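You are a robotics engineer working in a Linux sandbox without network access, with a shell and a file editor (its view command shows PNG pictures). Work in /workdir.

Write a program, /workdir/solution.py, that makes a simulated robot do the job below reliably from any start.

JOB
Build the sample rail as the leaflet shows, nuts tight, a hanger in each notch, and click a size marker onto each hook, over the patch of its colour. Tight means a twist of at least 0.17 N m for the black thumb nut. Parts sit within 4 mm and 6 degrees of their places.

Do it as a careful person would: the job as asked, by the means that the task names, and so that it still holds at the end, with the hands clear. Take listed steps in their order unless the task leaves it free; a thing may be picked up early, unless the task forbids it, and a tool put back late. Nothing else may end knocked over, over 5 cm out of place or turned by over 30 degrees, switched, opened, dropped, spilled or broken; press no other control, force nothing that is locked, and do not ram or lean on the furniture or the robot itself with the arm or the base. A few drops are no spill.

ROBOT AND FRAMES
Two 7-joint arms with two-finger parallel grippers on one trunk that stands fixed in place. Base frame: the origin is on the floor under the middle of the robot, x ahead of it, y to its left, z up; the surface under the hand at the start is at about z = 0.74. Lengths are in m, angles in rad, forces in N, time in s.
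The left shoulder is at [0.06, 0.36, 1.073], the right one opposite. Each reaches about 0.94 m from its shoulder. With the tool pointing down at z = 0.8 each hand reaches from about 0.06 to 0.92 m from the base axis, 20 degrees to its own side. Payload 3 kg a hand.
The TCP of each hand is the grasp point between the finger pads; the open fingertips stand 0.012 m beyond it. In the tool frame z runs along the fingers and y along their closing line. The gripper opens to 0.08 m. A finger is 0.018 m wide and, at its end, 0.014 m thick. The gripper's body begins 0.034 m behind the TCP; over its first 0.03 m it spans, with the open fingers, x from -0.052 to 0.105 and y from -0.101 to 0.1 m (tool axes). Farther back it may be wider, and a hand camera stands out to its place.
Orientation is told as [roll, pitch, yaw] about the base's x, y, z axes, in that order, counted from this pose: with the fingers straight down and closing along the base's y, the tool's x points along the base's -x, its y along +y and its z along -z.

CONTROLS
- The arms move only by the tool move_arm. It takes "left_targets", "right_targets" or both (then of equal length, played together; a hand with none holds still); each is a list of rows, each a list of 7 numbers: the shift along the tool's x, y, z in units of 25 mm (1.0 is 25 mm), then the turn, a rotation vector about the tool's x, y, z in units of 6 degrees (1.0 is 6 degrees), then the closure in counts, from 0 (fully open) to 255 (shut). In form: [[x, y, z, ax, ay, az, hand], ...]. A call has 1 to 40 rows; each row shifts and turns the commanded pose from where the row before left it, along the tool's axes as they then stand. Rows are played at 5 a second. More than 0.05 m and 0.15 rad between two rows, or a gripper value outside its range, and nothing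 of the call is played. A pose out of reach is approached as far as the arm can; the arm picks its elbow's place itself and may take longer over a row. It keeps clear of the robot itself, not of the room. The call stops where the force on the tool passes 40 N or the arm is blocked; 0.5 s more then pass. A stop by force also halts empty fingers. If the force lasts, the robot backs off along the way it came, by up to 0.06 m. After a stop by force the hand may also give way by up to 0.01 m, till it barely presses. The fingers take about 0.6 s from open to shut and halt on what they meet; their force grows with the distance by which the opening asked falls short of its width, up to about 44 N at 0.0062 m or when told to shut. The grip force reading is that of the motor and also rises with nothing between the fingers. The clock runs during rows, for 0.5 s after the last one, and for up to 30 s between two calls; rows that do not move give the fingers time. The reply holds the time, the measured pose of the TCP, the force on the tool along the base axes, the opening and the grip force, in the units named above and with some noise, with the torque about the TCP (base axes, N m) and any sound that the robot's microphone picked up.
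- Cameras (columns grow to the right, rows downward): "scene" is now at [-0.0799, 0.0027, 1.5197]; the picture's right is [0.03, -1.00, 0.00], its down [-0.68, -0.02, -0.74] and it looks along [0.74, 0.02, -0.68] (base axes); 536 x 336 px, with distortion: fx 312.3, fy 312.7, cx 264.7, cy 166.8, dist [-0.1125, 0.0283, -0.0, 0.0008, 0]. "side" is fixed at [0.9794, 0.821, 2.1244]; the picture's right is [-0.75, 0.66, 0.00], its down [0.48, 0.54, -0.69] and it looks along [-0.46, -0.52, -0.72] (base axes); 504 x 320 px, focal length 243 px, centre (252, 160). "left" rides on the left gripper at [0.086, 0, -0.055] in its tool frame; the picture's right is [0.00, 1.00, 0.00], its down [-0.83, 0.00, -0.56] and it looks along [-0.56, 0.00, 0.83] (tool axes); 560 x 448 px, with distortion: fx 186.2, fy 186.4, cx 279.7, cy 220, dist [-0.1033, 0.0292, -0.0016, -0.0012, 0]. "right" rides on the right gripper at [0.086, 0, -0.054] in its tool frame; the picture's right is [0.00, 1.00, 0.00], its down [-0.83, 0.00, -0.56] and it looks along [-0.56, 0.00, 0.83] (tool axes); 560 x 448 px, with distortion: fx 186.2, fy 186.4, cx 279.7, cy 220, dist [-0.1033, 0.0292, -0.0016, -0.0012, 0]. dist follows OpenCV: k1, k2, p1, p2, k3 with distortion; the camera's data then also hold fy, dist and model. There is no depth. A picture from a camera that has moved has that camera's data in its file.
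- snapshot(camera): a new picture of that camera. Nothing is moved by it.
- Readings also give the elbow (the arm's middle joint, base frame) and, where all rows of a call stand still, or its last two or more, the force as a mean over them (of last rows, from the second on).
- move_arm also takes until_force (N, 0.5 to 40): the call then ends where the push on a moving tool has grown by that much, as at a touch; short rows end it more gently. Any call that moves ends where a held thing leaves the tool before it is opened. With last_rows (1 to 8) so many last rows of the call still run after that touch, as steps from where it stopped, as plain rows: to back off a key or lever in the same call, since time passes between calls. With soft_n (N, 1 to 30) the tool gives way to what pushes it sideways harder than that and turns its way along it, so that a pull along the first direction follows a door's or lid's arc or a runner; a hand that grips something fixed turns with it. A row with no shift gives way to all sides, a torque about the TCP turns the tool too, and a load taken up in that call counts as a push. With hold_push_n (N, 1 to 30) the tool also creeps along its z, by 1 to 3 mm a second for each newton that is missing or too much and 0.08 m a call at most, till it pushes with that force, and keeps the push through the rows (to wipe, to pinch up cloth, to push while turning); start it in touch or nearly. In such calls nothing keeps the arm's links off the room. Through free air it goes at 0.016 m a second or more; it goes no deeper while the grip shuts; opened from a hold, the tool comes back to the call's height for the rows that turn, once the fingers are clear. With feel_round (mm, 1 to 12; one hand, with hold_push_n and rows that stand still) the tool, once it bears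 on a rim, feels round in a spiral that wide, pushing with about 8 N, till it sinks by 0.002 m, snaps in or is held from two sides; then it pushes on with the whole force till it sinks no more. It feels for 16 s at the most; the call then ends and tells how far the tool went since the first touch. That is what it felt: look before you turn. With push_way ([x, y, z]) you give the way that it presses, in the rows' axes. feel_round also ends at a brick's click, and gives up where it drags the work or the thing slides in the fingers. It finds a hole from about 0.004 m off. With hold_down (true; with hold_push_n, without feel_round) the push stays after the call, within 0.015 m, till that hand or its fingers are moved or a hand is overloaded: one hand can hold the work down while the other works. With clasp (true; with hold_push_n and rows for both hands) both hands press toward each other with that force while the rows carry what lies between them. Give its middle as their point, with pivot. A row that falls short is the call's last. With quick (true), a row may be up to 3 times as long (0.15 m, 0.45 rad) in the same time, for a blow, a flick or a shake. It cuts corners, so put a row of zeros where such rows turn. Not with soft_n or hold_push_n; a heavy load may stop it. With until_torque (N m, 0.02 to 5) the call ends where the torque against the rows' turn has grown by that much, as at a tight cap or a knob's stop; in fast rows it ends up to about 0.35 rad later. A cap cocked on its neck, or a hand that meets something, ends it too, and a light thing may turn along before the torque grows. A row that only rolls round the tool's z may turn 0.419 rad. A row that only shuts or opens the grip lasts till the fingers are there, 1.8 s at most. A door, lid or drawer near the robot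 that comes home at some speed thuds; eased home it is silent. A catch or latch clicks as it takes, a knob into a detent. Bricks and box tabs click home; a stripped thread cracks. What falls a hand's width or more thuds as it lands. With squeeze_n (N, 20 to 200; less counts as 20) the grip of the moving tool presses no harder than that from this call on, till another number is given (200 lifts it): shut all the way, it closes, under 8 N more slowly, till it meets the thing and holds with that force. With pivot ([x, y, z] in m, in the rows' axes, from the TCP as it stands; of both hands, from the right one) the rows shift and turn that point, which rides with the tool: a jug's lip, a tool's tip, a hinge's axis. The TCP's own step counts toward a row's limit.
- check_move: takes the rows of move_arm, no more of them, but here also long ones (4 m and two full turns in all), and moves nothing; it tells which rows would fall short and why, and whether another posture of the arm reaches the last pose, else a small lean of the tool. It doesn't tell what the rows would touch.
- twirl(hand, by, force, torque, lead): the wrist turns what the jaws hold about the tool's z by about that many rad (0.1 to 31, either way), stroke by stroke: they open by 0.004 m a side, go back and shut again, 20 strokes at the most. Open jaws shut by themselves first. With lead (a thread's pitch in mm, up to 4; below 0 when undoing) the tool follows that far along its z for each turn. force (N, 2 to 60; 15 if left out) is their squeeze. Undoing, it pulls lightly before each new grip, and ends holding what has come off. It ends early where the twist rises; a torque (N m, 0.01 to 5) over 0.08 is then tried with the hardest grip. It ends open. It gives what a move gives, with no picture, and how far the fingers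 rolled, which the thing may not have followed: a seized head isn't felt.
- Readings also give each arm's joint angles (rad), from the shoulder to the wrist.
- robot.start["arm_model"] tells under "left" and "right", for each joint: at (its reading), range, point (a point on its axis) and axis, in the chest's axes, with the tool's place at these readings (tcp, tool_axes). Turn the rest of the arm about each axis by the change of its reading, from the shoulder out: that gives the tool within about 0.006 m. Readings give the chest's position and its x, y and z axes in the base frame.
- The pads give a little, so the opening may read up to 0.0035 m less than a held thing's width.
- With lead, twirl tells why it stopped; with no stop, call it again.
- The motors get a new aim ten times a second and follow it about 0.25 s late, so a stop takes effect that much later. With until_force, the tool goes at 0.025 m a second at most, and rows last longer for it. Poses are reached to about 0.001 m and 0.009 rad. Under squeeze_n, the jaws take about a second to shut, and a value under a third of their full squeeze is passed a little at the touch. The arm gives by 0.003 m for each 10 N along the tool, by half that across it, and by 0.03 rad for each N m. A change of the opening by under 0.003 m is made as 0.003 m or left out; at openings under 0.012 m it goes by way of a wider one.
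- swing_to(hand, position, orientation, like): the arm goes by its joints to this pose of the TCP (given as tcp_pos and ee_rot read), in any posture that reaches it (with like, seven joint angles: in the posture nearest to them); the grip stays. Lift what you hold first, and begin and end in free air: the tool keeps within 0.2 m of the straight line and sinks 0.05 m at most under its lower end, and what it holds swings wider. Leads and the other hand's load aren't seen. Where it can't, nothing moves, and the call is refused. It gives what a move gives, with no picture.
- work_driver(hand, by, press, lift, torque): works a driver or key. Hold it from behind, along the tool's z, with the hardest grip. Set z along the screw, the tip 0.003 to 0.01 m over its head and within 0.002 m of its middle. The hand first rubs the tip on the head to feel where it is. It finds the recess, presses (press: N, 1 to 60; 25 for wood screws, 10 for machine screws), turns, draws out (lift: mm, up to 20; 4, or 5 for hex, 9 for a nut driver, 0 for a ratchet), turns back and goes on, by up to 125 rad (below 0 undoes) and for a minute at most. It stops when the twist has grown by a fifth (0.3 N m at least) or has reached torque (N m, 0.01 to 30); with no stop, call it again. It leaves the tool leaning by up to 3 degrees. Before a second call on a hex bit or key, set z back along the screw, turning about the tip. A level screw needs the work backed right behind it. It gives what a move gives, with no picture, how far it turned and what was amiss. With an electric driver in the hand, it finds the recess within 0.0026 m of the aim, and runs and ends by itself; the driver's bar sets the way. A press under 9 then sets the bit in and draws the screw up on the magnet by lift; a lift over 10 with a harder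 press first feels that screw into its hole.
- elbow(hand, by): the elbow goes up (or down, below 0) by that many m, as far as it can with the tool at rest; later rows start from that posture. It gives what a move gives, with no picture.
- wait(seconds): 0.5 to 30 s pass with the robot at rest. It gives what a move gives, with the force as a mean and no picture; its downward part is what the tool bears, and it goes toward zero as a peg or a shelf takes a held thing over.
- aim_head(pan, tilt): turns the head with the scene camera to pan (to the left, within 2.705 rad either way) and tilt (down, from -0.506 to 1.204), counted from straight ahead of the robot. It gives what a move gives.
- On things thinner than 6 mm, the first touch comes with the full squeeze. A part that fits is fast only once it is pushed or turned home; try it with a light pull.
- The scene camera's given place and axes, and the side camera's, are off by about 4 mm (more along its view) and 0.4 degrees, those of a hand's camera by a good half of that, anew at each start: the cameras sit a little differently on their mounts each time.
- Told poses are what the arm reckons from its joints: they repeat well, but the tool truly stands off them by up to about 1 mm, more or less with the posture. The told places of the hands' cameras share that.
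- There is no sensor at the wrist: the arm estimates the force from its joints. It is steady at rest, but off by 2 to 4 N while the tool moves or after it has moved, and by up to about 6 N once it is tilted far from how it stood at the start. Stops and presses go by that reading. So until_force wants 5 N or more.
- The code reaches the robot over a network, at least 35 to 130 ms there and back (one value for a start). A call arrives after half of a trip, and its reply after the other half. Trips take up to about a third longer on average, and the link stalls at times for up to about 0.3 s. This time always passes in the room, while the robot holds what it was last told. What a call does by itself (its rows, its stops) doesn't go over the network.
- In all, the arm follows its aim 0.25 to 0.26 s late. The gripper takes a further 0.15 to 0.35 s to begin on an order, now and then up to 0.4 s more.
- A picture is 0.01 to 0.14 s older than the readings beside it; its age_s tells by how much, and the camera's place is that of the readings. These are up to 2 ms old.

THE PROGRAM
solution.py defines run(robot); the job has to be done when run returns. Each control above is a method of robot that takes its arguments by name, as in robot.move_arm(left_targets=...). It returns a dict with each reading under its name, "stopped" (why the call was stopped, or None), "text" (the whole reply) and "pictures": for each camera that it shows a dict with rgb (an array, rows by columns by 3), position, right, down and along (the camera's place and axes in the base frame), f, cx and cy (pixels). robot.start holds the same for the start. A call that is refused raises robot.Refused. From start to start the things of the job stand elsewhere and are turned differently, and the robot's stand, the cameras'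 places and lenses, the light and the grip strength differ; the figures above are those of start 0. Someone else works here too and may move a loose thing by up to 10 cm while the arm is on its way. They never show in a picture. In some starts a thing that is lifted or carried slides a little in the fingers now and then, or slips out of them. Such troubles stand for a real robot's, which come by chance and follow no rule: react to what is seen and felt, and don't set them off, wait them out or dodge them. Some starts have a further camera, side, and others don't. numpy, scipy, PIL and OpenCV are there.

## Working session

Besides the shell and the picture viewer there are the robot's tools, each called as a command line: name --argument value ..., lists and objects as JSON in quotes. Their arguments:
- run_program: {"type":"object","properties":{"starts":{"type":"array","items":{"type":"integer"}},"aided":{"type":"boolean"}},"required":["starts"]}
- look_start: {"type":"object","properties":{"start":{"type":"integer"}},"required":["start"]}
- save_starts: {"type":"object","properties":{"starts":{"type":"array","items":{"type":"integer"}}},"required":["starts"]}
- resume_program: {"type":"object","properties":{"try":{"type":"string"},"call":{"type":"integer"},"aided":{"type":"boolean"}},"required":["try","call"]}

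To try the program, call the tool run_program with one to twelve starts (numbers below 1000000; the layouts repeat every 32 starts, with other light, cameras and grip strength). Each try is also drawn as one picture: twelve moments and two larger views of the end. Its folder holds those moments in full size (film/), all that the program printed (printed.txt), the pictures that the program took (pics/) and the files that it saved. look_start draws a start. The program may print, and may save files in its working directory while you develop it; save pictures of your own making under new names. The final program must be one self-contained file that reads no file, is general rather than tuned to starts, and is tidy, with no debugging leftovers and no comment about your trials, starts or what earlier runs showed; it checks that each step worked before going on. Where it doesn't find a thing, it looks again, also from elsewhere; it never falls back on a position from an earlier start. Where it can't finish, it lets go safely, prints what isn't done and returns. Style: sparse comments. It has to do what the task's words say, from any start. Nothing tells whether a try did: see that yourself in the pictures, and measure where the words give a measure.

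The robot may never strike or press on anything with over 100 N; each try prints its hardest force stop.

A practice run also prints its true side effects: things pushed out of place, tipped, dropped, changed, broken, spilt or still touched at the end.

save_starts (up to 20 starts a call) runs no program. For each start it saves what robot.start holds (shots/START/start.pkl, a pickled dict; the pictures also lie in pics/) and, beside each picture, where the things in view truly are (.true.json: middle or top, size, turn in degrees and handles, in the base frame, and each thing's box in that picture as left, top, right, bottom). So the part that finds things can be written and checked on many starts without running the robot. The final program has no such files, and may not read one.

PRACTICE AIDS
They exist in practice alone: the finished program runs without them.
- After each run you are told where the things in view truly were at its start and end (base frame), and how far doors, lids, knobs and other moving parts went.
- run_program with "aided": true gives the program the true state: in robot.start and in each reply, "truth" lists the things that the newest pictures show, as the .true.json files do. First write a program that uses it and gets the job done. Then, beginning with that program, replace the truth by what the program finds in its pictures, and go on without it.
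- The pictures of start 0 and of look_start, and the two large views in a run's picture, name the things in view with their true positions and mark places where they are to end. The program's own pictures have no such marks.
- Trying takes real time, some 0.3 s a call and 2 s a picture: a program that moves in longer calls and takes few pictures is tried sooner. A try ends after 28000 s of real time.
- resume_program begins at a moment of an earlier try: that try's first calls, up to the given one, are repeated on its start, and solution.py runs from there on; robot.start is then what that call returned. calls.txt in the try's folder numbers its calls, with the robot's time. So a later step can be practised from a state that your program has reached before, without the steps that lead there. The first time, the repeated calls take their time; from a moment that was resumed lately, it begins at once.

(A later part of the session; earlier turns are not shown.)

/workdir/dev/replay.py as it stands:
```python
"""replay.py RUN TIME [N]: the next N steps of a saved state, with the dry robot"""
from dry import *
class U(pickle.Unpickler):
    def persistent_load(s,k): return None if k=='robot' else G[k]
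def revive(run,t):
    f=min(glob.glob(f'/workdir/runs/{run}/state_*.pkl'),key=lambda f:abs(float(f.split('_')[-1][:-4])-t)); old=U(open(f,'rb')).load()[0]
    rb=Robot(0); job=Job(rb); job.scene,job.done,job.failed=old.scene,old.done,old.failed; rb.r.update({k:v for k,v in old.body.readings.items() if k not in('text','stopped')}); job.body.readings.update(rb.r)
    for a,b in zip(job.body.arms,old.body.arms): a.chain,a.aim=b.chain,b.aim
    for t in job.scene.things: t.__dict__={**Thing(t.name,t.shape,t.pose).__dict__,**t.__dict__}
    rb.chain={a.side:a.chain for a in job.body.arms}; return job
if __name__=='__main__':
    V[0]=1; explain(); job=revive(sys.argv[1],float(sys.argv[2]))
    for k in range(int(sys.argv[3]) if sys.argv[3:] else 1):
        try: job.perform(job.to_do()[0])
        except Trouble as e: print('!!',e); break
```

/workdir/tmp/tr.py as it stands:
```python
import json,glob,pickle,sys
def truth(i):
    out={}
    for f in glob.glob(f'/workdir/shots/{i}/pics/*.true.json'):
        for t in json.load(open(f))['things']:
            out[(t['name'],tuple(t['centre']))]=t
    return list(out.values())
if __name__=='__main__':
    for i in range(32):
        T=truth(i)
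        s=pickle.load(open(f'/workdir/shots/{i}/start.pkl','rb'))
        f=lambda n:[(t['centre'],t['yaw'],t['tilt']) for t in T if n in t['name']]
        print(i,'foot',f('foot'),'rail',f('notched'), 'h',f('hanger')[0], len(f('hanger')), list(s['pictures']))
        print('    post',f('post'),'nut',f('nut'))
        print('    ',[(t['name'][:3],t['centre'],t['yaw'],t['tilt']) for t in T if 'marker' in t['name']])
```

```bash
cd /workdir; cat dev/mcs.py; cat tests/force.py tests/all.py; cat dev/helpers.py
```

```text
"""mcs.py KIND RUN N [v]: a small part dropped at random near the foot in the state before the first step of that kind"""
from replay import *
import re
kind,run,n=sys.argv[1],sys.argv[2],sys.argv[3]; V[0]='v' in sys.argv; explain() if V[0] else 0
t=float(re.findall(r'(\d+)#\S+ == '+kind,open(f'/workdir/runs/{run}/log.txt').read())[0]); bad=0
for seed in (range(int(n)) if n[0]!='=' else eval(n[1:]+',')):
    job=revive(run,t); S=job.scene; S.__dict__.setdefault('expected',None); rng=np.random.default_rng(seed); N.clear(); job.failed=[]; step=job.to_do()[0]
    if not any(t.name=='pegs' for t in S.things): S.things.append(Thing('pegs',PEGS,S.the('rack').pose))
    h=S.loose('nut' if kind=='nut' else S.patches[step[1]])[0]
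    while 1:
        p=apply(S.the('foot').pose,(rng.uniform(-.23,.23),rng.uniform(-.1,.1),0)); A=turn(X,rng.choice([0,1,2,2] if kind=='nut' else [0,1,2,3])*np.pi/2)
        h.pose=flat(*p[:2],1e-4,rng.uniform(0,7))@resting(h.shape,A,S.support(p))
        if p[0]>S.front+.015 and clearance([(h.shape,h.pose)],S.others(h))>=0: break
    job.fetch=lambda *a:(h,job.body.nearer_arm(h.centre)); d=f'{np.round(apply(inv(S.the("foot").pose),h.centre)*1e3)} y{h.centre[1]:.2f} tilt{np.arccos(h.pose[2,2].clip(-1,1))/DEG:.0f}'; t0=time.process_time()
    for a in job.body.arms: job.park(a)
    try: job.perform(step); r='ok'
    except Trouble as e: r=f'!! {e}'; bad+=1
    if r!='ok' or V[0] or LOG: print(seed,d,r,dict(N),f'cpu{time.process_time()-t0:.0f}',LOG[:1],flush=True); LOG.clear()
print(run,'bad',bad,'of',n)
FORCE.update(hanger=0.08,post=0.25,rail=0.35,nut=0.25,marker=0.1)
@wrapm(Job,'hook_on')
def _(old,self,arm,seat):
    n=self.to_do()[0][1]
    old(self,arm,seat@turn(Z,7*DEG*(n==1)))

import pickle,glob,time,traceback,os,warnings; warnings.simplefilter('ignore')
TRUTHS=open('truths.pkl','wb'); LOG=open('log.txt','w',buffering=1); J=[None]; CALLS=[0]; PICS=[0]; G=globals()
def log(*a): print(f'{J[0].body.readings["time"]:.0f}#{CALLS[0]}p{PICS[0]}',*a,file=LOG)
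def fmt(T): return '%s %s'%(np.round(T[:3,3]*1e3,1).tolist(),np.round(Rotation.from_matrix(T[:3,:3]).as_euler('xyz',degrees=True),1).tolist())
def ftool(a,T):
    l,s=a.lean_and_spin(T); return f'{a.side[0]}{np.round(T[:3,3]*1e3).astype(int).tolist()} lean{np.round(l[:2]/DEG).astype(int).tolist()} spin{s/DEG:.0f}'
KEY=dict(rail='notched',hanger='small')
def cmp(t,pose=None):
    pose=t.pose if pose is None else pose; c=apply(pose,t.shape.middle)
    me=f'y{heading(pose[:3,0])/DEG:.1f} t{np.arccos(np.clip(pose[2,2],-1,1))/DEG:.1f}'
    T=[q for q in J[0].body.readings.get('truth',[]) if KEY.get(t.name,t.name) in q['name']]
    if not T: return f'{t.name} {np.round(c*1e3,1).tolist()} {me}'
    q=min(T,key=lambda q:np.linalg.norm(c-q['centre']))
    return f"{t.name} {np.round(c*1e3).astype(int).tolist()} err{np.round((c-q['centre'])*1e3,1).tolist()} {me} /y{q['yaw']:.0f} t{q['tilt']}"
def wrapm(cls,name):
    def deco(f):
        old=getattr(cls,name); setattr(cls,name,lambda self,*a,**k:f(old,self,*a,**k))
    return deco
@wrapm(Body,'call')
def _(old,self,name,**k):
    r=old(self,name,**k); CALLS[0]+=1; PICS[0]+=name=='snapshot'
    if name=='snapshot' and 'truth' in r: pickle.dump((CALLS[0],PICS[0],k['camera'],r['truth']),TRUTHS); TRUTHS.flush()
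    if name=='elbow': log('  elbow',k,r['stopped'])
    if name=='swing_to': log('  swing',k['hand'],r[k['hand']+'_joint angles'])
    odd=[l[:170] for l in r['text'].split('\n') if l.startswith(('heard','stopped')) or 'out of reach' in l]
    if name=='twirl': log('  twirl',r['fingers rolled'],r['strokes'],r['stopped'],odd,np.round(r[k['hand']+'_tcp_pos'],4))
    elif k.get('feel_round'): log(name,[l for l in r['text'].split('\n') if not l.startswith(('chest','head','left_j','right_j','left_e','right_e'))],r['stopped'])
    elif odd: log('  ',odd,[r[h+'_ft_force'] for h in('left','right') if h+'_targets' in k])
    return r
CASES=open('cases.pkl','wb')
@wrapm(Arm,'look')
def _(old,self):
    v=old(self); v.tag=(PICS[0],self.side,self.gap); return v
def record(kind,S,views,**k):
    p=lambda t:t and (t.name,t.pose,t.built)
    pickle.dump(dict(k,kind=kind,time=J[0].body.readings['time'],pics=[v.tag for v in views],last=PICS[0],things=[p(t) for t in S.things],front=S.front,patches=S.patches,expected=p(S.expected),
        cams={a.side:(a.mount,a.lens) for a in J[0].body.arms}),CASES); CASES.flush()
DEPTH=[0]
for nm in('refit','refine'):
    @wrapm(Scene,nm)
    def _(old,self,t,v,*a,nm=nm):
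        if not DEPTH[0] and t in self.things: record(nm,self,v,index=self.things.index(t),args=a)
        DEPTH[0]+=1
        try: s=old(self,t,v,*a)
        finally: DEPTH[0]-=1
        if not DEPTH[0]: log(' ',nm,len(v),f's{s:.2f}',f'c{t.certainty:.1f}'*(t.name in COLOURS)+str(NUTS)*(t.name=='nut' and nm=='refit' and not t.built),cmp(t))
        return s
@wrapm(Scene,'update')
def _(old,self,*a):
    record('survey',self,a[0]); DEPTH[0]+=1
    try: old(self,*a)
    finally: DEPTH[0]-=1
    log('survey',round(self.front,3),*[f'{t.name[:4]}{np.round(t.centre*1e3).astype(int).tolist()}' for t in self.things if not t.built and t.name!='clutter'])
@wrapm(Worker,'check_hold')
def _(old,self,arm):
    h=arm.hold; v=old(self,arm); d=arm.hold@inv(h); m=arm.held.shape.middle
    log('  hold',np.round(GAIN,2),f'gap{arm.gap*1e3:.1f} d{np.round((apply(arm.hold,arm.grip.point)-apply(h,arm.grip.point))*1e3,1).tolist()}{np.round(rotvec(d)/DEG,1).tolist()}',cmp(arm.held,v.tool@arm.hold),'| before',cmp(arm.held,v.tool@h).split('err')[-1].split(' y')[0]); return v
@wrapm(Worker,'pick')
def _(old,self,t,*a,**k):
    t0=time.process_time(); arm,goal=old(self,t,*a,**k); g=arm.grip; log('  picked',g.axis.round(1),(g.point*1e3).round(),f'tilt{g.tilt/DEG:.0f}','->',ftool(arm,goal@inv(arm.hold)),f'cpu{time.process_time()-t0:.1f}'); return arm,goal
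@wrapm(Worker,'hold_out')
def _(old,self,t,*a):
    t0=time.process_time(); log('  handover',t.name,fmt(t.pose)); h=old(self,t,*a); log('  held out',ftool(h,h.pose),fmt(t.pose),f'cpu{time.process_time()-t0:.1f}'); return h
@wrapm(Job,'straighten')
def _(old,self,n):
    r=old(self,n); log('  straighten',n,r,np.round(apply(inv(self.scene.the('foot').pose),self.done['nut',n].centre)*1e3,1)); return r
@wrapm(Job,'nudge')
def _(old,self,arm,p,y,o,g):
    log('  nudge',np.round(p*1e3,1),round(y/DEG),g); old(self,arm,p,y,o,g)
@wrapm(Worker,'grasp')
def _(old,self,arm,*a):
    old(self,arm,*a); log('  grasp',f'gap{arm.gap*1e3:.1f}',arm.reading('gripper_force'),ftool(arm,arm.pose))
@wrapm(Worker,'insert')
def _(old,self,arm,goal,e):
    r=old(self,arm,goal,e); log('  insert',np.round((r-goal)[:2,3]*1e3,1),np.round((arm.pose@arm.hold-goal)[:3,3]*1e3,1),arm.reading('ft_force'),arm.reading('wrist_torque')); return r
@wrapm(Job,'press')
def _(old,self,arm,tool,f):
    old(self,arm,tool,f); log('  press',f,np.round((arm.pose-tool)[:3,3]*1e3,1),arm.reading('ft_force'),self.body.heard)
@wrapm(Floorplan,'plan')
def _(old,self,p):
    m,f=old(self,p); log(' plan',round(f,1),[(int(e),round(d*1e3),round(a/DEG)) for e,d,a in m]); return m,f
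class Pk(pickle.Pickler):
    def persistent_id(s,o):
        if o is J[0].body.robot: return 'robot'
        if isinstance(o,(Shape,type)): return next((k for k,v in G.items() if v is o),None)
@wrapm(Job,'perform')
def _(old,self,step):
    if step==('review',) and any(v is None for v in self.done.values()):
        if all(self.done['nut',n] for n in SOCKETS): [self.straighten(n) for n in(1,2,1,2)]
        r=self.done['rail',]; arm=self.body.nearer_arm(r.centre); self.inspect(arm,r,back=.08)
        [self.square_up(arm,n) for n in range(6) if self.done['marker',n]]
        self.done[step]=None; return
    if not WANT(step): self.done[step]=None; return
    self.body.call('wait',seconds=0.5); self.body.readings.pop('pictures',None)
    with open(f'state_{self.body.readings["time"]:.1f}.pkl','wb') as f: Pk(f).dump((self,CALLS[0]))
    log('==',*step,f'cpu{time.process_time():.0f}',[round(float(a.reading('joint angles')[2]),1) for a in self.body.arms])
    BEFORE(self,step); old(self,step)
def BEFORE(job,step): pass
def skip(step):
    job=J[0]; log('!! SKIP',*step); TROUBLES.append(f'SKIP {step}')
    if step[0] in('foot','post','rail'): raise Fatal()
    job.done[step]=None
    if step[0]=='nut': job.done['tight nut',step[1]]=None
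    if step[0]=='hanger': job.done['marker',step[1]]=None
class Fatal(Exception): pass
FAILS=collections.Counter()
def print(*a,_p=print,**k):
    if not k and len(a)>2 and isinstance(a[-1],Trouble):
        log('!!',*a); TROUBLES.append(' '.join(map(str,a)).replace('the ','').replace('arm was stopped: stopped in ','')[:60]); lost(a)
    else: _p(*a,**k)
TROUBLES=[]
def lost(a):
    b=J[0].body; arm=next((x for x in b.arms if x.held),None)
    if arm and ('left the tool' in str(a[-1]) or arm.gap<1e-3):
        b.call('wait',seconds=1.5); b.snapshot('scene'); n=KEY.get(arm.held.name,arm.held.name)
        log('  DROP',arm.held.name,'from',fmt(arm.held.pose),'at',fmt(arm.pose@arm.hold),'truth',[(np.round(np.array(q['centre'])*1e3).astype(int).tolist(),q['yaw'],q['tilt']) for q in b.readings.get('truth',[]) if n in q['name'] and (n!='small' or q['tilt']>12)])
    FAILS[a[:-2]]+=2 if 'to be seen' in str(a[-1]) or 'no grip' in str(a[-1]) else 1
    if FAILS[a[:-2]]>=GIVE_UP[0]: skip(a[:-2])
GIVE_UP=[5]
def judge(job):
    T={}
    def gather():
        for q in job.body.readings.get('truth',[]): T[q['name'],*np.round(np.array(q['centre'])/0.004).tolist()]=q
    job.body.snapshot('scene'); gather()
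    for a in job.body.arms: a.look(); gather()
    T=list(T.values())
    if not T: return
    pickle.dump(T,open('end_truth.pkl','wb'))
    get=lambda n:[q for q in T if n in q['name']]
    r=(get('notched') or get('foot'))[0]; f=get('foot')[0]
    yaw=f['yaw']*DEG; back=inv(flat(*f['centre'][:2],0,yaw)); loc=lambda q:apply(back,q['centre'])*1e3
    bad=[]; worst=dict(pos=0,ang=0)
    def chk(name,cands,want,ang,zt=4):
        if not cands:
            if not any(t.name==name and t.built for t in job.scene.things): bad.append(name+' unseen')
            return
        q=min(cands,key=lambda q:np.linalg.norm(loc(q)-want)); e=loc(q)-want
        a=abs(wrap(q['yaw']-f['yaw']-ang[0],ang[1])) if ang else 0; t=min(q['tilt'],180-q['tilt']) if 'nut' in name else q['tilt']
        log('  judge',name,e.round(1),round(a),t)
        if np.linalg.norm(e)>4 or abs(e[2])>zt or a>5 or t>5: bad.append(f'{name}{e.round(0).tolist()}a{a:.0f}t{t}')
        else: worst['pos']=max(worst['pos'],round(np.linalg.norm(e),1)); worst['ang']=max(worst['ang'],round(a),t)
    for x in(-148,148): chk('post',get('post'),(x,0,842),(0,90)); chk('nut',get('nut'),(x,0,929),None,0.9)
    chk('rail',get('notched'),(0,0,918),(0,180))
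    for k,c in enumerate(COLOURS):
        chk(f'hanger{k}',get('small'),(NOTCHES[k]*1e3,0,872),(90,360)); chk(c,get(c),(NOTCHES[k]*1e3,0,940),(90,180))
    print('JUDGE',bad[:2] or 'OK',*worst.values(),len(TROUBLES))
def resumed(robot):
    for f in glob.glob(f'/workdir/runs/*/state_{robot.start["time"]:.1f}.pkl'):
        u=pickle.Unpickler(open(f,'rb')); u.persistent_load=lambda k:robot if k=='robot' else G[k]; job,n=u.load()
        if all(np.allclose(job.body.readings[k],robot.start[k],atol=6e-4) for k in('left_tcp_pos','right_tcp_pos')): CALLS[0]=n; patch(job); return job
def patch(job):
    for a in job.body.arms: a.__dict__.setdefault('opening',.08*(1-a.__dict__.get('closure',0)/255))
    S=job.scene; S.__dict__.setdefault('expected',None)
    if S.things and not any(t.name=='pegs' for t in S.things): S.things.append(Thing('pegs',PEGS,S.the('rack').pose))
RESURVEY=[0]; FORCE={}; COUNT=[None]; RNG=[]
@wrapm(Worker,'take')
def _(old,self,arm,g,*a):
    if not RNG: RNG.append(np.random.default_rng(int(abs(self.scene.the('foot').home[1,3])*1e6)))
    kind='marker' if g.thing.shape is MARKER else g.thing.name; step=self.to_do()[0]; COUNT[0]=None
    old(self,arm,g,*a)
    if not FAILS[step] and RNG[0].random()<FORCE.get(kind,0): COUNT[0]=int(RNG[0].integers(1,24))
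@wrapm(Arm,'play')
def _(old,self,poses,**k):
    if COUNT[0] is None or not self.held or k: return old(self,poses,**k)
    if COUNT[0]>=len(poses): COUNT[0]-=len(poses); return old(self,poses)
    n,COUNT[0]=COUNT[0],None; call=Body.call
    def dropping(b,name,**kw):
        for r in kw[self.side+'_targets'][n:]: r[6]=int(255*(1-(self.grip.width+.012)/.08))
        return call(b,name,**kw)
    Body.call=dropping
    try: old(self,(poses+poses[-1:]*3)[:n+4])
    finally: Body.call=call
    self.opening=0.0; old(self,[self.aim]*2); log('  forced'); return 'forced: left the tool'
def WANT(step): return True
def run(robot):
    J[0]=job=resumed(robot) or Job(robot)
    try:
        if job.scene.things and not RESURVEY[0]: job.survey=lambda:job.__dict__.pop('survey')
        try: job.build()
        except Fatal: pass
        if job.to_do(): print('Not done:',job.to_do()[:1])
        job.recover(); log('end',f'cpu{time.process_time():.0f}'); judge(job)
    except Exception: log(traceback.format_exc()); print(traceback.format_exc()[-600:])
```

```bash
cd /workdir; cat src/25_finding.py; cat src/30_arms.py
```

```text
# ---------------------------------------------------------------- finding things

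def camera_mount(picture, lens):
    """How a hand's camera sits off its told place, from the open finger pads in its picture."""
    still = dict(picture, position=lens[:3, 3], right=lens[:3, 0], down=lens[:3, 1], along=lens[:3, 2])
    view = View(still)
    pad = np.percentile(view.colours(box((-4, 0, 4), (-48, -44, -40, 40, 44, 48), (-3, 3))[None] * MM).mean(2), 30)
    dimmed = View(dict(still, rgb=np.minimum(still['rgb'], 1.7 * pad + 12)))
    rough = [fit(PADS, frame(lens[:3, :3] @ offset * MM), [dimmed], 3, 0)[0] for offset in box((-3, 3), (-3, 3), (-9, 0, 9))]
    exact, _ = best_fit(PADS, rough, [view], 0.5, 0)
    return frame(-lens[:3, :3].T @ exact[:3, 3])


class Grid:
    """Square cells over a piece of the table."""

    def __init__(self, low, high, cell):
        self.low, self.cell = np.array(low, float), cell
        self.xy = np.stack(np.meshgrid(*(np.arange(a, b, cell) for a, b in zip(low, high)), indexing='ij'), -1)
        self.shape = self.xy.shape[:2]

    def at(self, z):
        return np.dstack([self.xy, np.full(self.shape, z)])

    def seen(self, view, z, others=()):
        points = self.at(z)[::4, ::4]
        seen = view.sees(points.reshape(-1, 3), others).reshape(points.shape[:2])
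        return cv2.resize(seen.astype(np.float32), self.shape[::-1]) > 0.99

    def peaks(self, scores, apart, count):
        """The cells of the highest local maxima."""
        cells = np.argwhere((scores == ndimage.maximum_filter(scores, 2 * int(apart / self.cell) + 1)) & (scores > 0))
        return [tuple(c) for c in cells[np.argsort(-scores[tuple(cells.T)])[:count]]]

    def merge(self, views, z, measure, others=()):
        """The mean of a measure over the views that show each cell."""
        points, seen = self.at(z), [self.seen(view, z, others) for view in views]
        return sum(s * measure(view, view.pixels(points)) for s, view in zip(seen, views)) / (sum(seen) + 0.3)

    def match(self, field, places, weights, yaws, count, spins=0):
        """Where weighted places (complex numbers) cover the most of a field, as poses at height 0."""
        spectrum, scores = fft.fft2(field), []
        for spin in np.exp(1j * np.asarray(yaws)):
            cells, stamp = np.round(places * spin / self.cell), np.zeros(self.shape, complex)
            np.add.at(stamp, (cells.real.astype(int) % self.shape[0], cells.imag.astype(int) % self.shape[1]),
                      weights * spin ** spins)
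            scores.append(np.float32(fft.ifft2(spectrum * fft.fft2(stamp).conj()).real))
        best = np.argmax(scores, axis=0)
        return [flat(*self.xy[c], 0, yaws[best[c]]) for c in self.peaks(np.max(scores, axis=0), 12 * MM, count)]


def edge_field(view, uv):
    """Clearness and doubled direction of the edges in a resampled picture, as complex numbers."""
    image = np.log(cv2.GaussianBlur(view.read(view.rgb, uv), (0, 0), 0.8) + 20)
    field = ((np.gradient(image, axis=0) + 1j * np.gradient(image, axis=1)) ** 2).sum(2)
    return field / (np.abs(field) + 0.08 ** 2)


def dark_field(view, uv):
    return np.log(110 / (view.read(view.rgb, uv).max(2) + 10))


def tint_field(tint):
    return lambda view, uv: view.read(view.mask(tint), uv)


def search_edges(shape, rest, views, grid, yaws, count, others=(), level=None, within=1):
    """Likely poses of a shape that lies as in `rest` but for its place and yaw, by the edges of its upper side."""
    points, along = apply(rest, shape.points), unit(shape.tangents @ rest[:3, :3].T)
    keep = (np.abs(along[:, 2]) < 0.7) & (((shape.normals @ rest[2, :3]).max(1) > 0.4) | ~shape.normals.any((1, 2)))
    level = np.median(points[keep, 2]) if level is None else level
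    keep &= np.abs(points[:, 2] - level) < 4.5 * MM
    places, directions = points[keep, :2] @ [1, 1j], along[keep, :2] @ [1, 1j]
    field = grid.merge(views, level, edge_field, others) * within
    return [pose @ rest for pose in grid.match(field, places, -directions ** 2, np.asarray(yaws) * DEG, count, 2)]


def search_patch(field, grid, half, rim, yaws, count):
    """Likely poses of a rectangle within which a field is high, and low on a rim around it."""
    places = Grid(-np.add(half, rim), np.add(half, rim), grid.cell).xy.reshape(-1, 2) + grid.cell / 2
    inside = (np.abs(places) < half).all(1)
    return grid.match(field, places @ [1, 1j], inside / inside.sum() - ~inside / (~inside).sum(), np.asarray(yaws) * DEG, count)


def search_space(core, views, images, grid, count):
    """Likely poses, in any attitude, of a thin thing whose core points fall where the images are high."""
    volume = np.dstack([sum(grid.seen(view, z) * view.read(image, view.pixels(grid.at(z))) for view, image in zip(views, images))
                        for z in TABLE + grid.cell * np.arange(60)])
    volume = np.pad(np.maximum(volume, -0.5), 1, constant_values=-0.5)
    corner, random = np.r_[grid.low, TABLE] - grid.cell, np.random.default_rng(0)
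    seeds = corner + grid.cell * np.argwhere(volume >= 0.45 * volume.max())
    axes = Rotation.random(100000, random)
    core = core - (middle := core.mean(0))
    places = random.choice(seeds, len(axes)) - axes.apply(random.choice(core, len(axes)))
    for stage, size in enumerate(np.geomspace(3, 0.3, 24)):
        if stage % 6 == 0:
            field = ndimage.gaussian_filter(ndimage.maximum_filter(volume, int(size) | 1), 0.6 * size)
        cells = (places[:, None] + core @ axes.as_matrix().transpose(0, 2, 1) - corner) / grid.cell + 0.5
        scores = field[tuple(np.clip(cells, 0, np.subtract(field.shape, 1)).astype(int).transpose(2, 0, 1))].mean(1)
        best = scores.reshape(-1, 8 if stage else 1).argmax(1) + np.arange(0, len(scores), 8 if stage else 1)
        best = best[np.argsort(-scores[best])[:int(2000 * 0.87 ** stage)]].repeat(8)
        jitter = size * random.normal(size=(len(best), 6)) * (np.arange(len(best)) % 8 > 0)[:, None]
        places, axes = places[best] + 2 * MM * jitter[:, :3], Rotation.from_rotvec(0.04 * jitter[:, 3:]) * axes[best]
    poses = []
    for pose in (frame(places[k], axes[k].as_matrix()) @ frame(-middle) for k in range(0, len(places), 8)):
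        if all(np.abs(apply(pose, core) - apply(other, core)).max() > 15 * MM for other in poses):
            poses.append(pose)
    return poses[:count]


def score_of(found):
    return found[1]


def best_fit(shape, starts, views, shifts, turns, others=()):
    return max((fit(shape, start, views, shifts, turns, others=others, tries=40) for start in starts),
               key=score_of, default=(None, 0.0))


def match_bar(shape, start, views, others, shifts=(4, 4, 1), turns=(0.5, 0.5, 1.5)):
    pose, score = fit(shape, start, views, shifts, turns, others=others, tries=40)
    return pose, (score + fit(shape.details(), pose, views, 0.3, 0, others=others, tries=4)[1]) / 2


def marker_guesses(colour, place, views):
    """Poses near `place` in which a marker's outline matches the blots of its colour."""
    angles = np.arange(24) * 15 * DEG
    ways, blots = np.array([np.cos(angles), np.sin(angles)]), []
    for view in views:
        centre, size = view.pixels(place), view.focal[0] / np.linalg.norm(place - view.eye) * MM
        labels, _ = ndimage.label(cv2.morphologyEx(view.mask(colour), cv2.MORPH_OPEN, np.ones((3, 3))))
        cells = np.argwhere(labels)[:, ::-1]
        ids, away = labels[labels > 0], np.linalg.norm(cells - centre, axis=1) / size
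        cells = cells[np.isin(ids, ids[away < 12]) & (away < 40)]
        if len(cells) > (8 * size) ** 2 and view.sees(place + MARKER.corners).all():
            blots.append((view, size, (cells @ ways).max(0) + 1.5))
    if not blots:
        return []
    axes = Rotation.from_matrix([rot(Z * yaw) @ rot(a * 90 * DEG) for a in (Z, X, Y) for yaw in angles[:12]])
    places, core = np.tile(place, (len(axes), 1)), MARKER.corners - 1.5 * MM * np.sign(MARKER.corners)
    for k in range(16):
        arms = core @ axes.as_matrix().transpose(0, 2, 1)
        nudged = places[:, None] + arms + np.array([0 * arms, *(0 * arms + MM * a for a in np.eye(3)),
                                                    *(np.cross(0.05 * a, arms) for a in np.eye(3))])
        reach = np.concatenate([((view.pixels(nudged) @ ways).max(2) - edge) / size + 1 for view, size, edge in blots], 2)
        miss, rates = reach[0], (reach[1:] - reach[0]).transpose(1, 0, 2)
        weights = 1 / (1 + (miss / np.where(miss > 0, 1, 2) / max(1, 4 - k / 2)) ** 2)
        stiffness = np.diag([0.1, 0.1, 0.5, *[30 if k < 6 else 1] * 2, 0.1])
        step = -np.linalg.solve((rates * weights[:, None]) @ rates.transpose(0, 2, 1) + stiffness,
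                                rates @ (weights * miss)[:, :, None])[:, :, 0]
        places, axes = places + MM * step[:, :3], Rotation.from_rotvec(0.05 * step[:, 3:]) * axes
    costs = np.minimum(np.abs(miss), 3).mean(1)
    guesses = []
    for k in np.argsort(costs):
        if all(np.abs(np.diag(axes[k].as_matrix().T @ g[:3, :3])).min() < 0.97 for g in guesses):
            guesses.append(frame(places[k], axes[k].as_matrix()))
    return guesses[:5]


def face_shades(pose, views, axis, sign):
    """For each view of a marker's face: its weight, and the brightness of the middle's extremes against the rim."""
    half = MARKER.corners.max(0)
    long, short = (k for k in range(3) if k != axis)
    points = np.zeros((11, 11, 3))
    points[..., axis] = sign * half[axis]
    points[..., long], points[..., short] = np.meshgrid(np.linspace(-0.6, 0.6, 11) * half[long],
                                                        np.linspace(-0.8, 0.8, 11) * half[short])
    points = apply(pose, points)
    for view in views:
        sight = view.eye - points[5, 5]
        facing = sign * pose[:3, axis] @ unit(sight)
        if facing > 0.25 and view.sees(points[5]).all():
            shade = view.colours(points)
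            rim = max(np.median(shade[row], axis=0).sum() for row in (0, -1))
            yield (facing * 0.12 / np.linalg.norm(sight)) ** 2, np.median(shade[3:8].sum(2), axis=1).min() / rim, \
                np.percentile(shade[2:9].min(2), 90) * 3 / rim


def fit_marker(colour, place, views, others=()):
    """A marker's pose with its slot along -z, how well it matches, and how clearly the slot's side shows."""
    found = []
    for guess in marker_guesses(colour, place, views):
        pose, score = fit(MARKER, guess, views, 1, 4, others=others, tries=40)
        digits = [(weight, (white > 0.9) == (axis == 1)) for axis in range(3) for sign in (-1, 1)
                  for weight, _, white in face_shades(pose, views, axis, sign)]
        agree = sum(w * ok for w, ok in digits) / (sum(w for w, _ in digits) + 1e-6)
        slot = sum(-sign * weight * np.clip((0.78 - dark) / 0.15, -1, 1) for sign in (-1, 1)
                   for weight, dark, _ in face_shades(pose, views, 2, sign))
        found.append((score + 0.2 * (agree - 1), pose if slot > 0 else pose @ turn(X, np.pi), abs(slot)))
    score, pose, slot = max(found, key=lambda f: f[0], default=(0.0, None, 0.0))
    return pose, score, slot


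def nearest(views, place, others):
    return sorted((v for v in views if v.sees(place[None] + 8 * MM * Z, others)[0]), key=lambda v: np.linalg.norm(v.eye - place))[:3]


def fit_nut(place, views, others=()):
    """A nut near `place`, on its hub, on its back or on edge; what isn't black gets no score."""
    level = [frame(place, rot(a * 18 * DEG)) for a in (0 * X, X, -X, Y, -Y)]
    on_edge = [flat(*place, yaw * DEG) @ turn(X, 90 * DEG) for yaw in range(0, 360, 30)]
    found = [best_fit(NUT, starts, views, 4.5, turns, others) for starts, turns in (
        (level, (6, 6, 0)), ([pose @ turn(X, np.pi) for pose in level], (6, 6, 0)), (on_edge, (0, 0, 10)))]
    NUTS[:] = [round(float(score), 2) for _, score in found]  #dev
    pose, score = found[np.argmax([score - doubt for (_, score), doubt in zip(found, (0, 0.02, 0.05))])]
    body = apply(pose, ring(8, 2) * MM)[None]
    shades = [np.median(v.colours(body).max(2)) / np.percentile(v.rgb.max(2), 75) for v in nearest(views, pose[:3, 3], others)]
    return pose, score * (np.median(shades or 1) < 0.55)
NUTS = []  #dev


def fit_hanger(pose, views, others=()):
    """A hanger that stands on its bar near `pose`, upright or leaning."""
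    bar = pose @ shift(z=-HANGER_DROP)
    return fit(HANGER, pose, views, (3, 1.5, 0.5), (5, 0, 1), bar, others)


# ---------------------------------------------------------------- arms

STRETCHED, WRIST_ROLL, BENT_BACK = 0.5, 2.3, -0.35
OPEN = 80 * MM


class Chain:
    """An arm's joints, for telling which tool poses it reaches and where its links then lie."""

    def __init__(self, model, chest):
        self.zero = np.array(model['at'])
        self.low, self.high = np.array(model['range']).T
        self.low[3:6], self.high[4] = (STRETCHED, -WRIST_ROLL, BENT_BACK), WRIST_ROLL
        self.points = apply(chest, model['point'])
        self.axes = unit(model['axis']) @ chest[:3, :3].T
        self.tool = chest @ frame(model['tcp'], np.array(model['tool_axes']).T)
        self.shoulder = self.points[0]

    def forward(self, angles):
        """Tool poses, joint points and joint axes for rows of joint angles."""
        poses = np.tile(np.eye(4), (len(angles), 1, 1))
        points, axes = np.zeros((2, len(angles), 7, 3))
        for k, (point, axis) in enumerate(zip(self.points, self.axes)):
            points[:, k], axes[:, k] = poses[:, :3, :3] @ point + poses[:, :3, 3], poses[:, :3, :3] @ axis
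            joint = np.tile(np.eye(4), (len(angles), 1, 1))
            joint[:, :3, :3] = Rotation.from_rotvec(np.outer(angles[:, k] - self.zero[k], axis)).as_matrix()
            joint[:, :3, 3] = point - joint[:, :3, :3] @ point
            poses = poses @ joint
        return poses @ self.tool, points, axes

    def solve(self, goals):
        """For each goal: the least room (rad) left to a joint, the angles, the forearm's pose."""
        goals = np.reshape(goals, (-1, 4, 4))
        angles = np.tile(np.r_[0, 0.5, 0, 1.5, 0, 1.1, 0], (len(goals), 1))
        angles[:, 0] = np.arctan2(*(goals[:, 1::-1, 3] - self.shoulder[1::-1]).T) * self.axes[0, 2]
        for k in range(24):
            poses, points, axes = self.forward(angles)
            twist = Rotation.from_matrix(goals[:, :3, :3] @ poses[:, :3, :3].transpose(0, 2, 1)).as_rotvec()
            if k == 0:
                angles[:, 6] += (twist * axes[:, 6]).sum(1)
                continue
            miss = np.c_[goals[:, :3, 3] - poses[:, :3, 3], 0.3 * twist]
            rates = np.concatenate([np.cross(axes, poses[:, None, :3, 3] - points), 0.3 * axes], 2)
            drift = -0.3 * (k < 16) * angles * [0, 0, 1, 0, 0.2, 0, 0]
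            rest = miss - (drift[:, None] @ rates)[:, 0]
            pull = np.linalg.solve(rates.transpose(0, 2, 1) @ rates + 2e-4 * np.eye(6), rest[:, :, None])
            change = drift + (rates @ pull)[:, :, 0]
            angles += change / np.maximum(np.abs(change).max(1, keepdims=True) / 0.4, 1)
            angles[:, 3] = np.maximum(angles[:, 3], STRETCHED)
        middle = (self.low + self.high) / 2
        angles = middle + wrap(angles - middle)
        room = np.minimum(angles - self.low, self.high - angles).min(1) - 50 * np.linalg.norm(miss, axis=1)
        return room, angles, self.forearms(angles)

    def forearms(self, angles):
        """Poses at the wrist, with y toward the side that it bulges to and z toward the elbow."""
        _, points, axes = self.forward(angles)
        inward = axes[:, 5] * -np.sign(self.shoulder[1] * self.axes[5, 1])
        back = axes[:, 4] * np.sign(self.axes[4] @ (self.points[3] - self.points[4]))
        return [frame(p, np.c_[np.cross(y, z), y, z]) for p, y, z in zip(points[:, 5], inward, back)]


class Arm:
    """One arm with its gripper and camera.

    `aim` is the pose that it was last told, `hold` the pose of the held thing in the tool's frame.
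    """

    def __init__(self, body, side):
        self.body, self.side = body, side
        start = body.robot.start
        self.chain = Chain(start['arm_model'][side], frame(start['chest position'], np.array(start['chest axes']).T))
        self.aim, self.opening, self.grip, self.hold = self.pose, OPEN, None, None
        picture = start['pictures'][side]
        self.lens = inv(self.pose) @ View(picture).told
        self.mount = camera_mount(picture, self.lens)

    def reading(self, name):
        return np.array(self.body.readings[f'{self.side}_{name}'], float)

    @property
    def pose(self):
        return frame(self.reading('tcp_pos'), Rotation.from_euler('xyz', self.reading('ee_rot')).as_matrix() @ TOOL_DOWN)

    @property
    def gap(self):
        return float(self.reading('finger_gap'))

    @property
    def held(self):
        return self.grip and self.grip.thing

    @property
    def other(self):
        return next(arm for arm in self.body.arms if arm is not self)

    @property
    def outward(self):
        return np.sign(self.chain.shoulder[1])

    def pieces(self, pose):
        if self.held:
            return gripper(pose, self.grip.width) + [(self.held.shape, pose @ self.hold)]
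        return gripper(pose, self.opening)

    def range_to(self, point):
        return np.linalg.norm((point - self.chain.shoulder)[:2])

    def look(self):
        view = View(self.body.snapshot(self.side), self.mount)
        view.tool = view.told @ inv(self.lens)
        view.blocks = gripper(view.tool, self.gap)[:-1]
        return view

    def lean_and_spin(self, pose):
        """A pose's tilt from upright and its turn about the tool, counted within the wrist's travel."""
        lean = aligning(-Z, pose[:3, 2])
        middle = heading(pose[:3, 3] - self.chain.shoulder) - self.outward * 45 * DEG
        return rotvec(lean), middle + wrap(heading(lean.T @ -pose[:3, 0]) - middle)

    def way(self, start, goal, step, swing):
        (lean, spin), (end_lean, end_spin) = self.lean_and_spin(start), self.lean_and_spin(goal)
        angle = np.linalg.norm(end_lean - lean) + abs(end_spin - spin)
        count = max(1, int(np.ceil(max(distance(start, goal) / step, angle / swing))))
        return [frame(start[:3, 3] + t * (goal[:3, 3] - start[:3, 3]),
                      rot(lean + t * (end_lean - lean)) @ rot(Z * (spin + t * (end_spin - spin))) @ TOOL_DOWN)
                for t in np.arange(1, count + 1) / count]

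    def play(self, poses, **options):
        """Sends the tool through these poses, one a row. Returns why it was stopped, if it was."""
        steps = [inv(a) @ b for a, b in zip([self.aim, *poses], poses)]
        closure = round(255 * (1 - self.opening / OPEN))
        rows = [[*map(float, s[:3, 3] / 0.025), *map(float, rotvec(s) / (6 * DEG)), closure] for s in steps]
        self.aim = poses[-1]
        for k in range(0, len(rows), 40):
            reply = self.body.call('move_arm', **{f'{self.side}_targets': rows[k:k + 40]}, **options)
            if reply['stopped'] or 'out of reach' in reply['text']:
                self.aim = self.pose
                return reply['stopped'] or 'out of reach'
        return None

    def move(self, *goals, step=48 * MM, swing=0.145, rest=0, **options):
        poses = []
        for start, goal in zip([self.aim, *goals], goals):
            sinks = start[2, 3] - goal[2, 3] > 0.3 * distance(start, goal)
            poses += poses[-1:] + self.way(start, goal, min(step, 25 * MM) if sinks else step, swing)
        return self.play(poses + poses[-1:] * rest, **options)

    def settle(self, goal, within=0.4 * MM):
        """Takes out what is left between the tool and a goal in free air."""
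        for _ in range(3):
            self.aim = self.pose
            if distance(self.aim, goal) < within and np.linalg.norm(rotvec(inv(self.aim) @ goal)) < 0.008:
                return
            self.move(goal, step=10 * MM)
        self.aim = self.pose

    def open(self, gap=OPEN, **options):
        self.opening = float(gap)
        return self.play([self.aim] * 2, **options)


class Body:
    """The robot with its latest readings."""

    def __init__(self, robot):
        self.robot, self.readings = robot, dict(robot.start)
        self.arms = [Arm(self, 'left'), Arm(self, 'right')]
        self.heard = ''

    def call(self, name, **arguments):
        try:
            reply = getattr(self.robot, name)(**arguments)
        except self.robot.Refused as refusal:
            raise Trouble(f'{name} was refused: {refusal}') from refusal
        self.readings.update(reply)
        self.heard += ''.join(line for line in reply['text'].splitlines() if line.startswith('heard'))
        return reply

    def snapshot(self, camera):
        return self.call('snapshot', camera=camera)['pictures'][camera]

    def nearer_arm(self, point):
        return min(self.arms, key=lambda arm: arm.range_to(point))
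```

```bash
cd /workdir; cat dev/replay.py; cat dev/dry.py | head -80; cat dev/ed.py; cat dev/dryall.sh
```

```text
"""replay.py RUN TIME [N]: the next N steps of a saved state, with the dry robot"""
from dry import *
class U(pickle.Unpickler):
    def persistent_load(s,k): return None if k=='robot' else G[k]
def revive(run,t):
    f=min(glob.glob(f'/workdir/runs/{run}/state_*.pkl'),key=lambda f:abs(float(f.split('_')[-1][:-4])-t)); old=U(open(f,'rb')).load()[0]
    rb=Robot(0); job=Job(rb); job.scene,job.done,job.failed=old.scene,old.done,old.failed; rb.r.update({k:v for k,v in old.body.readings.items() if k not in('text','stopped')}); job.body.readings.update(rb.r)
    for a,b in zip(job.body.arms,old.body.arms): a.chain,a.aim=b.chain,b.aim
    for t in job.scene.things: t.__dict__={**Thing(t.name,t.shape,t.pose).__dict__,**t.__dict__}
    rb.chain={a.side:a.chain for a in job.body.arms}; return job
if __name__=='__main__':
    V[0]=1; explain(); job=revive(sys.argv[1],float(sys.argv[2]))
    for k in range(int(sys.argv[3]) if sys.argv[3:] else 1):
        try: job.perform(job.to_do()[0])
        except Trouble as e: print('!!',e); break
"""dry.py START...: the whole job with perfect vision and plain kinematics"""
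import sys,types,copy,warnings; warnings.simplefilter("ignore"); sys.path.insert(0,'/workdir/dev')
from sv import *
from tr import truth
import sv
def named(T,n): return [t for t in T if n in t['name']]
class Robot:
    class Refused(Exception): pass
    def __init__(s,i):
        s.start=pickle.load(open(f'/workdir/shots/{i}/start.pkl','rb')); s.r={k:v for k,v in s.start.items() if k!='pictures'}; s.r.update(text='heard: snap',stopped=None); s.block={}; s.chain={}
    def put(s,h,p,M):
        s.r[h+'_tcp_pos']=list(p); s.r[h+'_ee_rot']=Rotation.from_matrix(M@TOOL_DOWN).as_euler('xyz').tolist()
        c=s.chain[h]; room,q,_=c.solve([frame(p,M)]); s.r[h+'_joint angles']=q[0]; s.r[h+'_elbow']=c.forward(q)[1][0,3]
        if room[0]<-0.1: LOG.append(f'unreach {h} {np.round(p,3)} {room[0]:.2f}')
    def move_arm(s,**k):
        for h in('left','right'):
            if h+'_targets' not in k: continue
            p=np.array(s.r[h+'_tcp_pos']); M=Rotation.from_euler('xyz',s.r[h+'_ee_rot']).as_matrix()@TOOL_DOWN
            for row in k[h+'_targets']:
                assert np.linalg.norm(row[:3])<=2.0 and np.linalg.norm(row[3:6])*6*DEG<=0.15,row
                p=p+M@np.array(row[:3])*.025; M=M@rot(np.radians(row[3:6])*6); s.r['time']+=.2
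                s.r[h+'_finger_gap']=max(.08*(1-row[6]/255),s.block.get(h,0))
            s.put(h,p,M)
        s.r['time']+=.6; return dict(s.r)
    def swing_to(s,hand,position,orientation,like): s.put(hand,position,TOOL_DOWN); return dict(s.r)
    def elbow(s,**k): return dict(s.r)
    def twirl(s,**k): return dict(s.r,stopped='rose to the torque')
    def snapshot(s,camera): return dict(s.r,pictures={camera:s.start['pictures'][camera]})
LOG=[]; G=sv.__dict__; REALFIT=fit
G['fit']=lambda shape,start,*a,**k:(start,0.8)
G['camera_mount']=lambda *a:np.eye(4)
Arm.look=lambda s:types.SimpleNamespace(tool=s.pose,blocks=[])
def settle(S,t):
    axes=np.r_[t.pose[:3,:3].T,-t.pose[:3,:3].T]; up=axes[axes[:,2].argmax()]; p=turned_about(t.centre,aligning(up,Z),t.pose)
    t.pose=shift(z=TABLE+S.support(t.centre)-bounds([(t.shape,p)])[0,0,2])@p
def refit(S,t,v,*a):
    return 0.8
Scene.refit=Scene.refine=refit; Scene.update=lambda *a:None
def wrapm(cls,name):
    def deco(f):
        old=getattr(cls,name); setattr(cls,name,lambda self,*a,**k:f(old,self,*a,**k))
    return deco
@wrapm(Worker,'grasp')
def _(old,s,arm,g,*a):
    s.body.robot.block[arm.side]=g.width; old(s,arm,g,*a); N[g.thing.name if g.thing.shape is not MARKER else 'marker']+=1
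@wrapm(Worker,'release')
def _(old,s,arm,*a):
    s.body.robot.block[arm.side]=0; t=arm.held; old(s,arm,*a)
    if t.shape is NUT and abs(t.pose[2,2])<.7: t.pose=t.pose@turn(Z,np.arctan2(t.pose[2,1],t.pose[2,0]))
    if t.shape in(MARKER,NUT) and t.centre[2]<.78: settle(s.scene,t)
def ftool(a,T):
    l,s=a.lean_and_spin(T); return f'{a.side[0]}{np.round(T[:3,3]*1e3).astype(int).tolist()} lean{np.round(l[:2]/DEG).astype(int).tolist()} spin{s/DEG:.0f}'
@wrapm(Worker,'pick')
def _(old,s,t,*a,**k):
    t0=time.process_time(); arm,goal=old(s,t,*a,**k); g=arm.grip
    if V[0]: print('  picked',t.name,g.axis.round(1),f'tilt{g.tilt/DEG:.0f}',ftool(arm,arm.pose),'->',ftool(arm,goal@inv(arm.hold)),f'cpu{time.process_time()-t0:.1f}')
    return arm,goal
@wrapm(Worker,'hold_out')
def _(old,s,t,*a):
    h=old(s,t,*a); N['handover']+=1
    if V[0]: print('  held out',ftool(h,h.pose),show(t.pose))
    return h
@wrapm(Worker,'travel')
def _(old,s,arm,goal,*a):
    w=arm.held and s.route(arm,goal)
    if w:
        TOP.append((arm.held.shape is MARKER and goal[2,3]<.85,max(p[2,3] for p in w)))
        if V[0]: print(f'  carry top{TOP[-1][1]*1e3:.0f}')
    old(s,arm,goal,*a)
N=collections.Counter(); V=[0]; TOP=[]
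FRONT={}
def make(i):
    T=truth(i); rb=Robot(i); job=Job(rb); rb.chain={a.side:a.chain for a in job.body.arms}; S=job.scene; A=lambda n,sh,p:S.things.append(Thing(n,sh,p)); rng=np.random.default_rng(i)
    t=named(T,'foot')[0]; A('foot',FOOT,flat(*t['centre'][:2],TABLE,t['yaw']*DEG))
    t=max(named(T,'post'),key=lambda t:t['centre'][1]); B=flat(*t['centre'][:2],TABLE,wrap(t['yaw']+90,180)*DEG)@shift(.041,-.030); A('board',BOARD,B)
    for k in(0,1): A('post',POST,B@shift(-.041,.030-.0475*k,-TABLE)@resting(POST,LYING[POST][0],RIB_TOP))
    H=named(T,'small'); y=np.median([h['yaw'] for h in H])*DEG; c=min(H,key=lambda h:h['centre'][1])['centre']; A('rack',RACK,flat(*c[:2],TABLE,y)@shift(0,2.5*HANGER_PITCH))
    A('pegs',PEGS,S.the('rack').pose)
    for p in S.slots: A('hanger',HANGER,p)
    t=named(T,'notched')[0]; A('rail',RAIL,flat(*t['centre'][:2],0,t['yaw']*DEG)@resting(RAIL,turn(X,t['tilt']*DEG),RIB_TOP if t['centre'][2]>.76 else BOARD_TOP))
def sub(f,a,b,n=1):
    f='/workdir/'+(f if '/' in f else {'g':'src/10_geometry.py','v':'src/20_views.py','f':'src/25_finding.py','a':'src/30_arms.py','s':'src/40_scene.py','h':'src/50_handling.py','p':'src/60_foot.py','j':'src/70_job.py','d':'dev/helpers.py'}[f])
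    s=open(f).read(); assert s.count(a)>=1,(f,a); open(f,'w').write(s.replace(a,b) if n==0 else s.replace(a,b,n))
def between(f,a,z,b):
    """replaces from the start of a up to (not including) z"""
    g='/workdir/'+(f if '/' in f else {'g':'src/10_geometry.py','v':'src/20_views.py','f':'src/25_finding.py','a':'src/30_arms.py','s':'src/40_scene.py','h':'src/50_handling.py','p':'src/60_foot.py','j':'src/70_job.py','d':'dev/helpers.py'}[f])
    s=open(g).read(); i=s.index(a); k=s.index(z,i+len(a)) if z else len(s); open(g,'w').write(s[:i]+b+s[k:])
#!/bin/bash
# dryall.sh STARTS: two at a time
cd /workdir; printf '%s\n' "$@" | OMP_NUM_THREADS=1 OPENBLAS_NUM_THREADS=1 xargs -P2 -n4 python dev/dry.py 2>&1 | uniq | cut -c1-170
```

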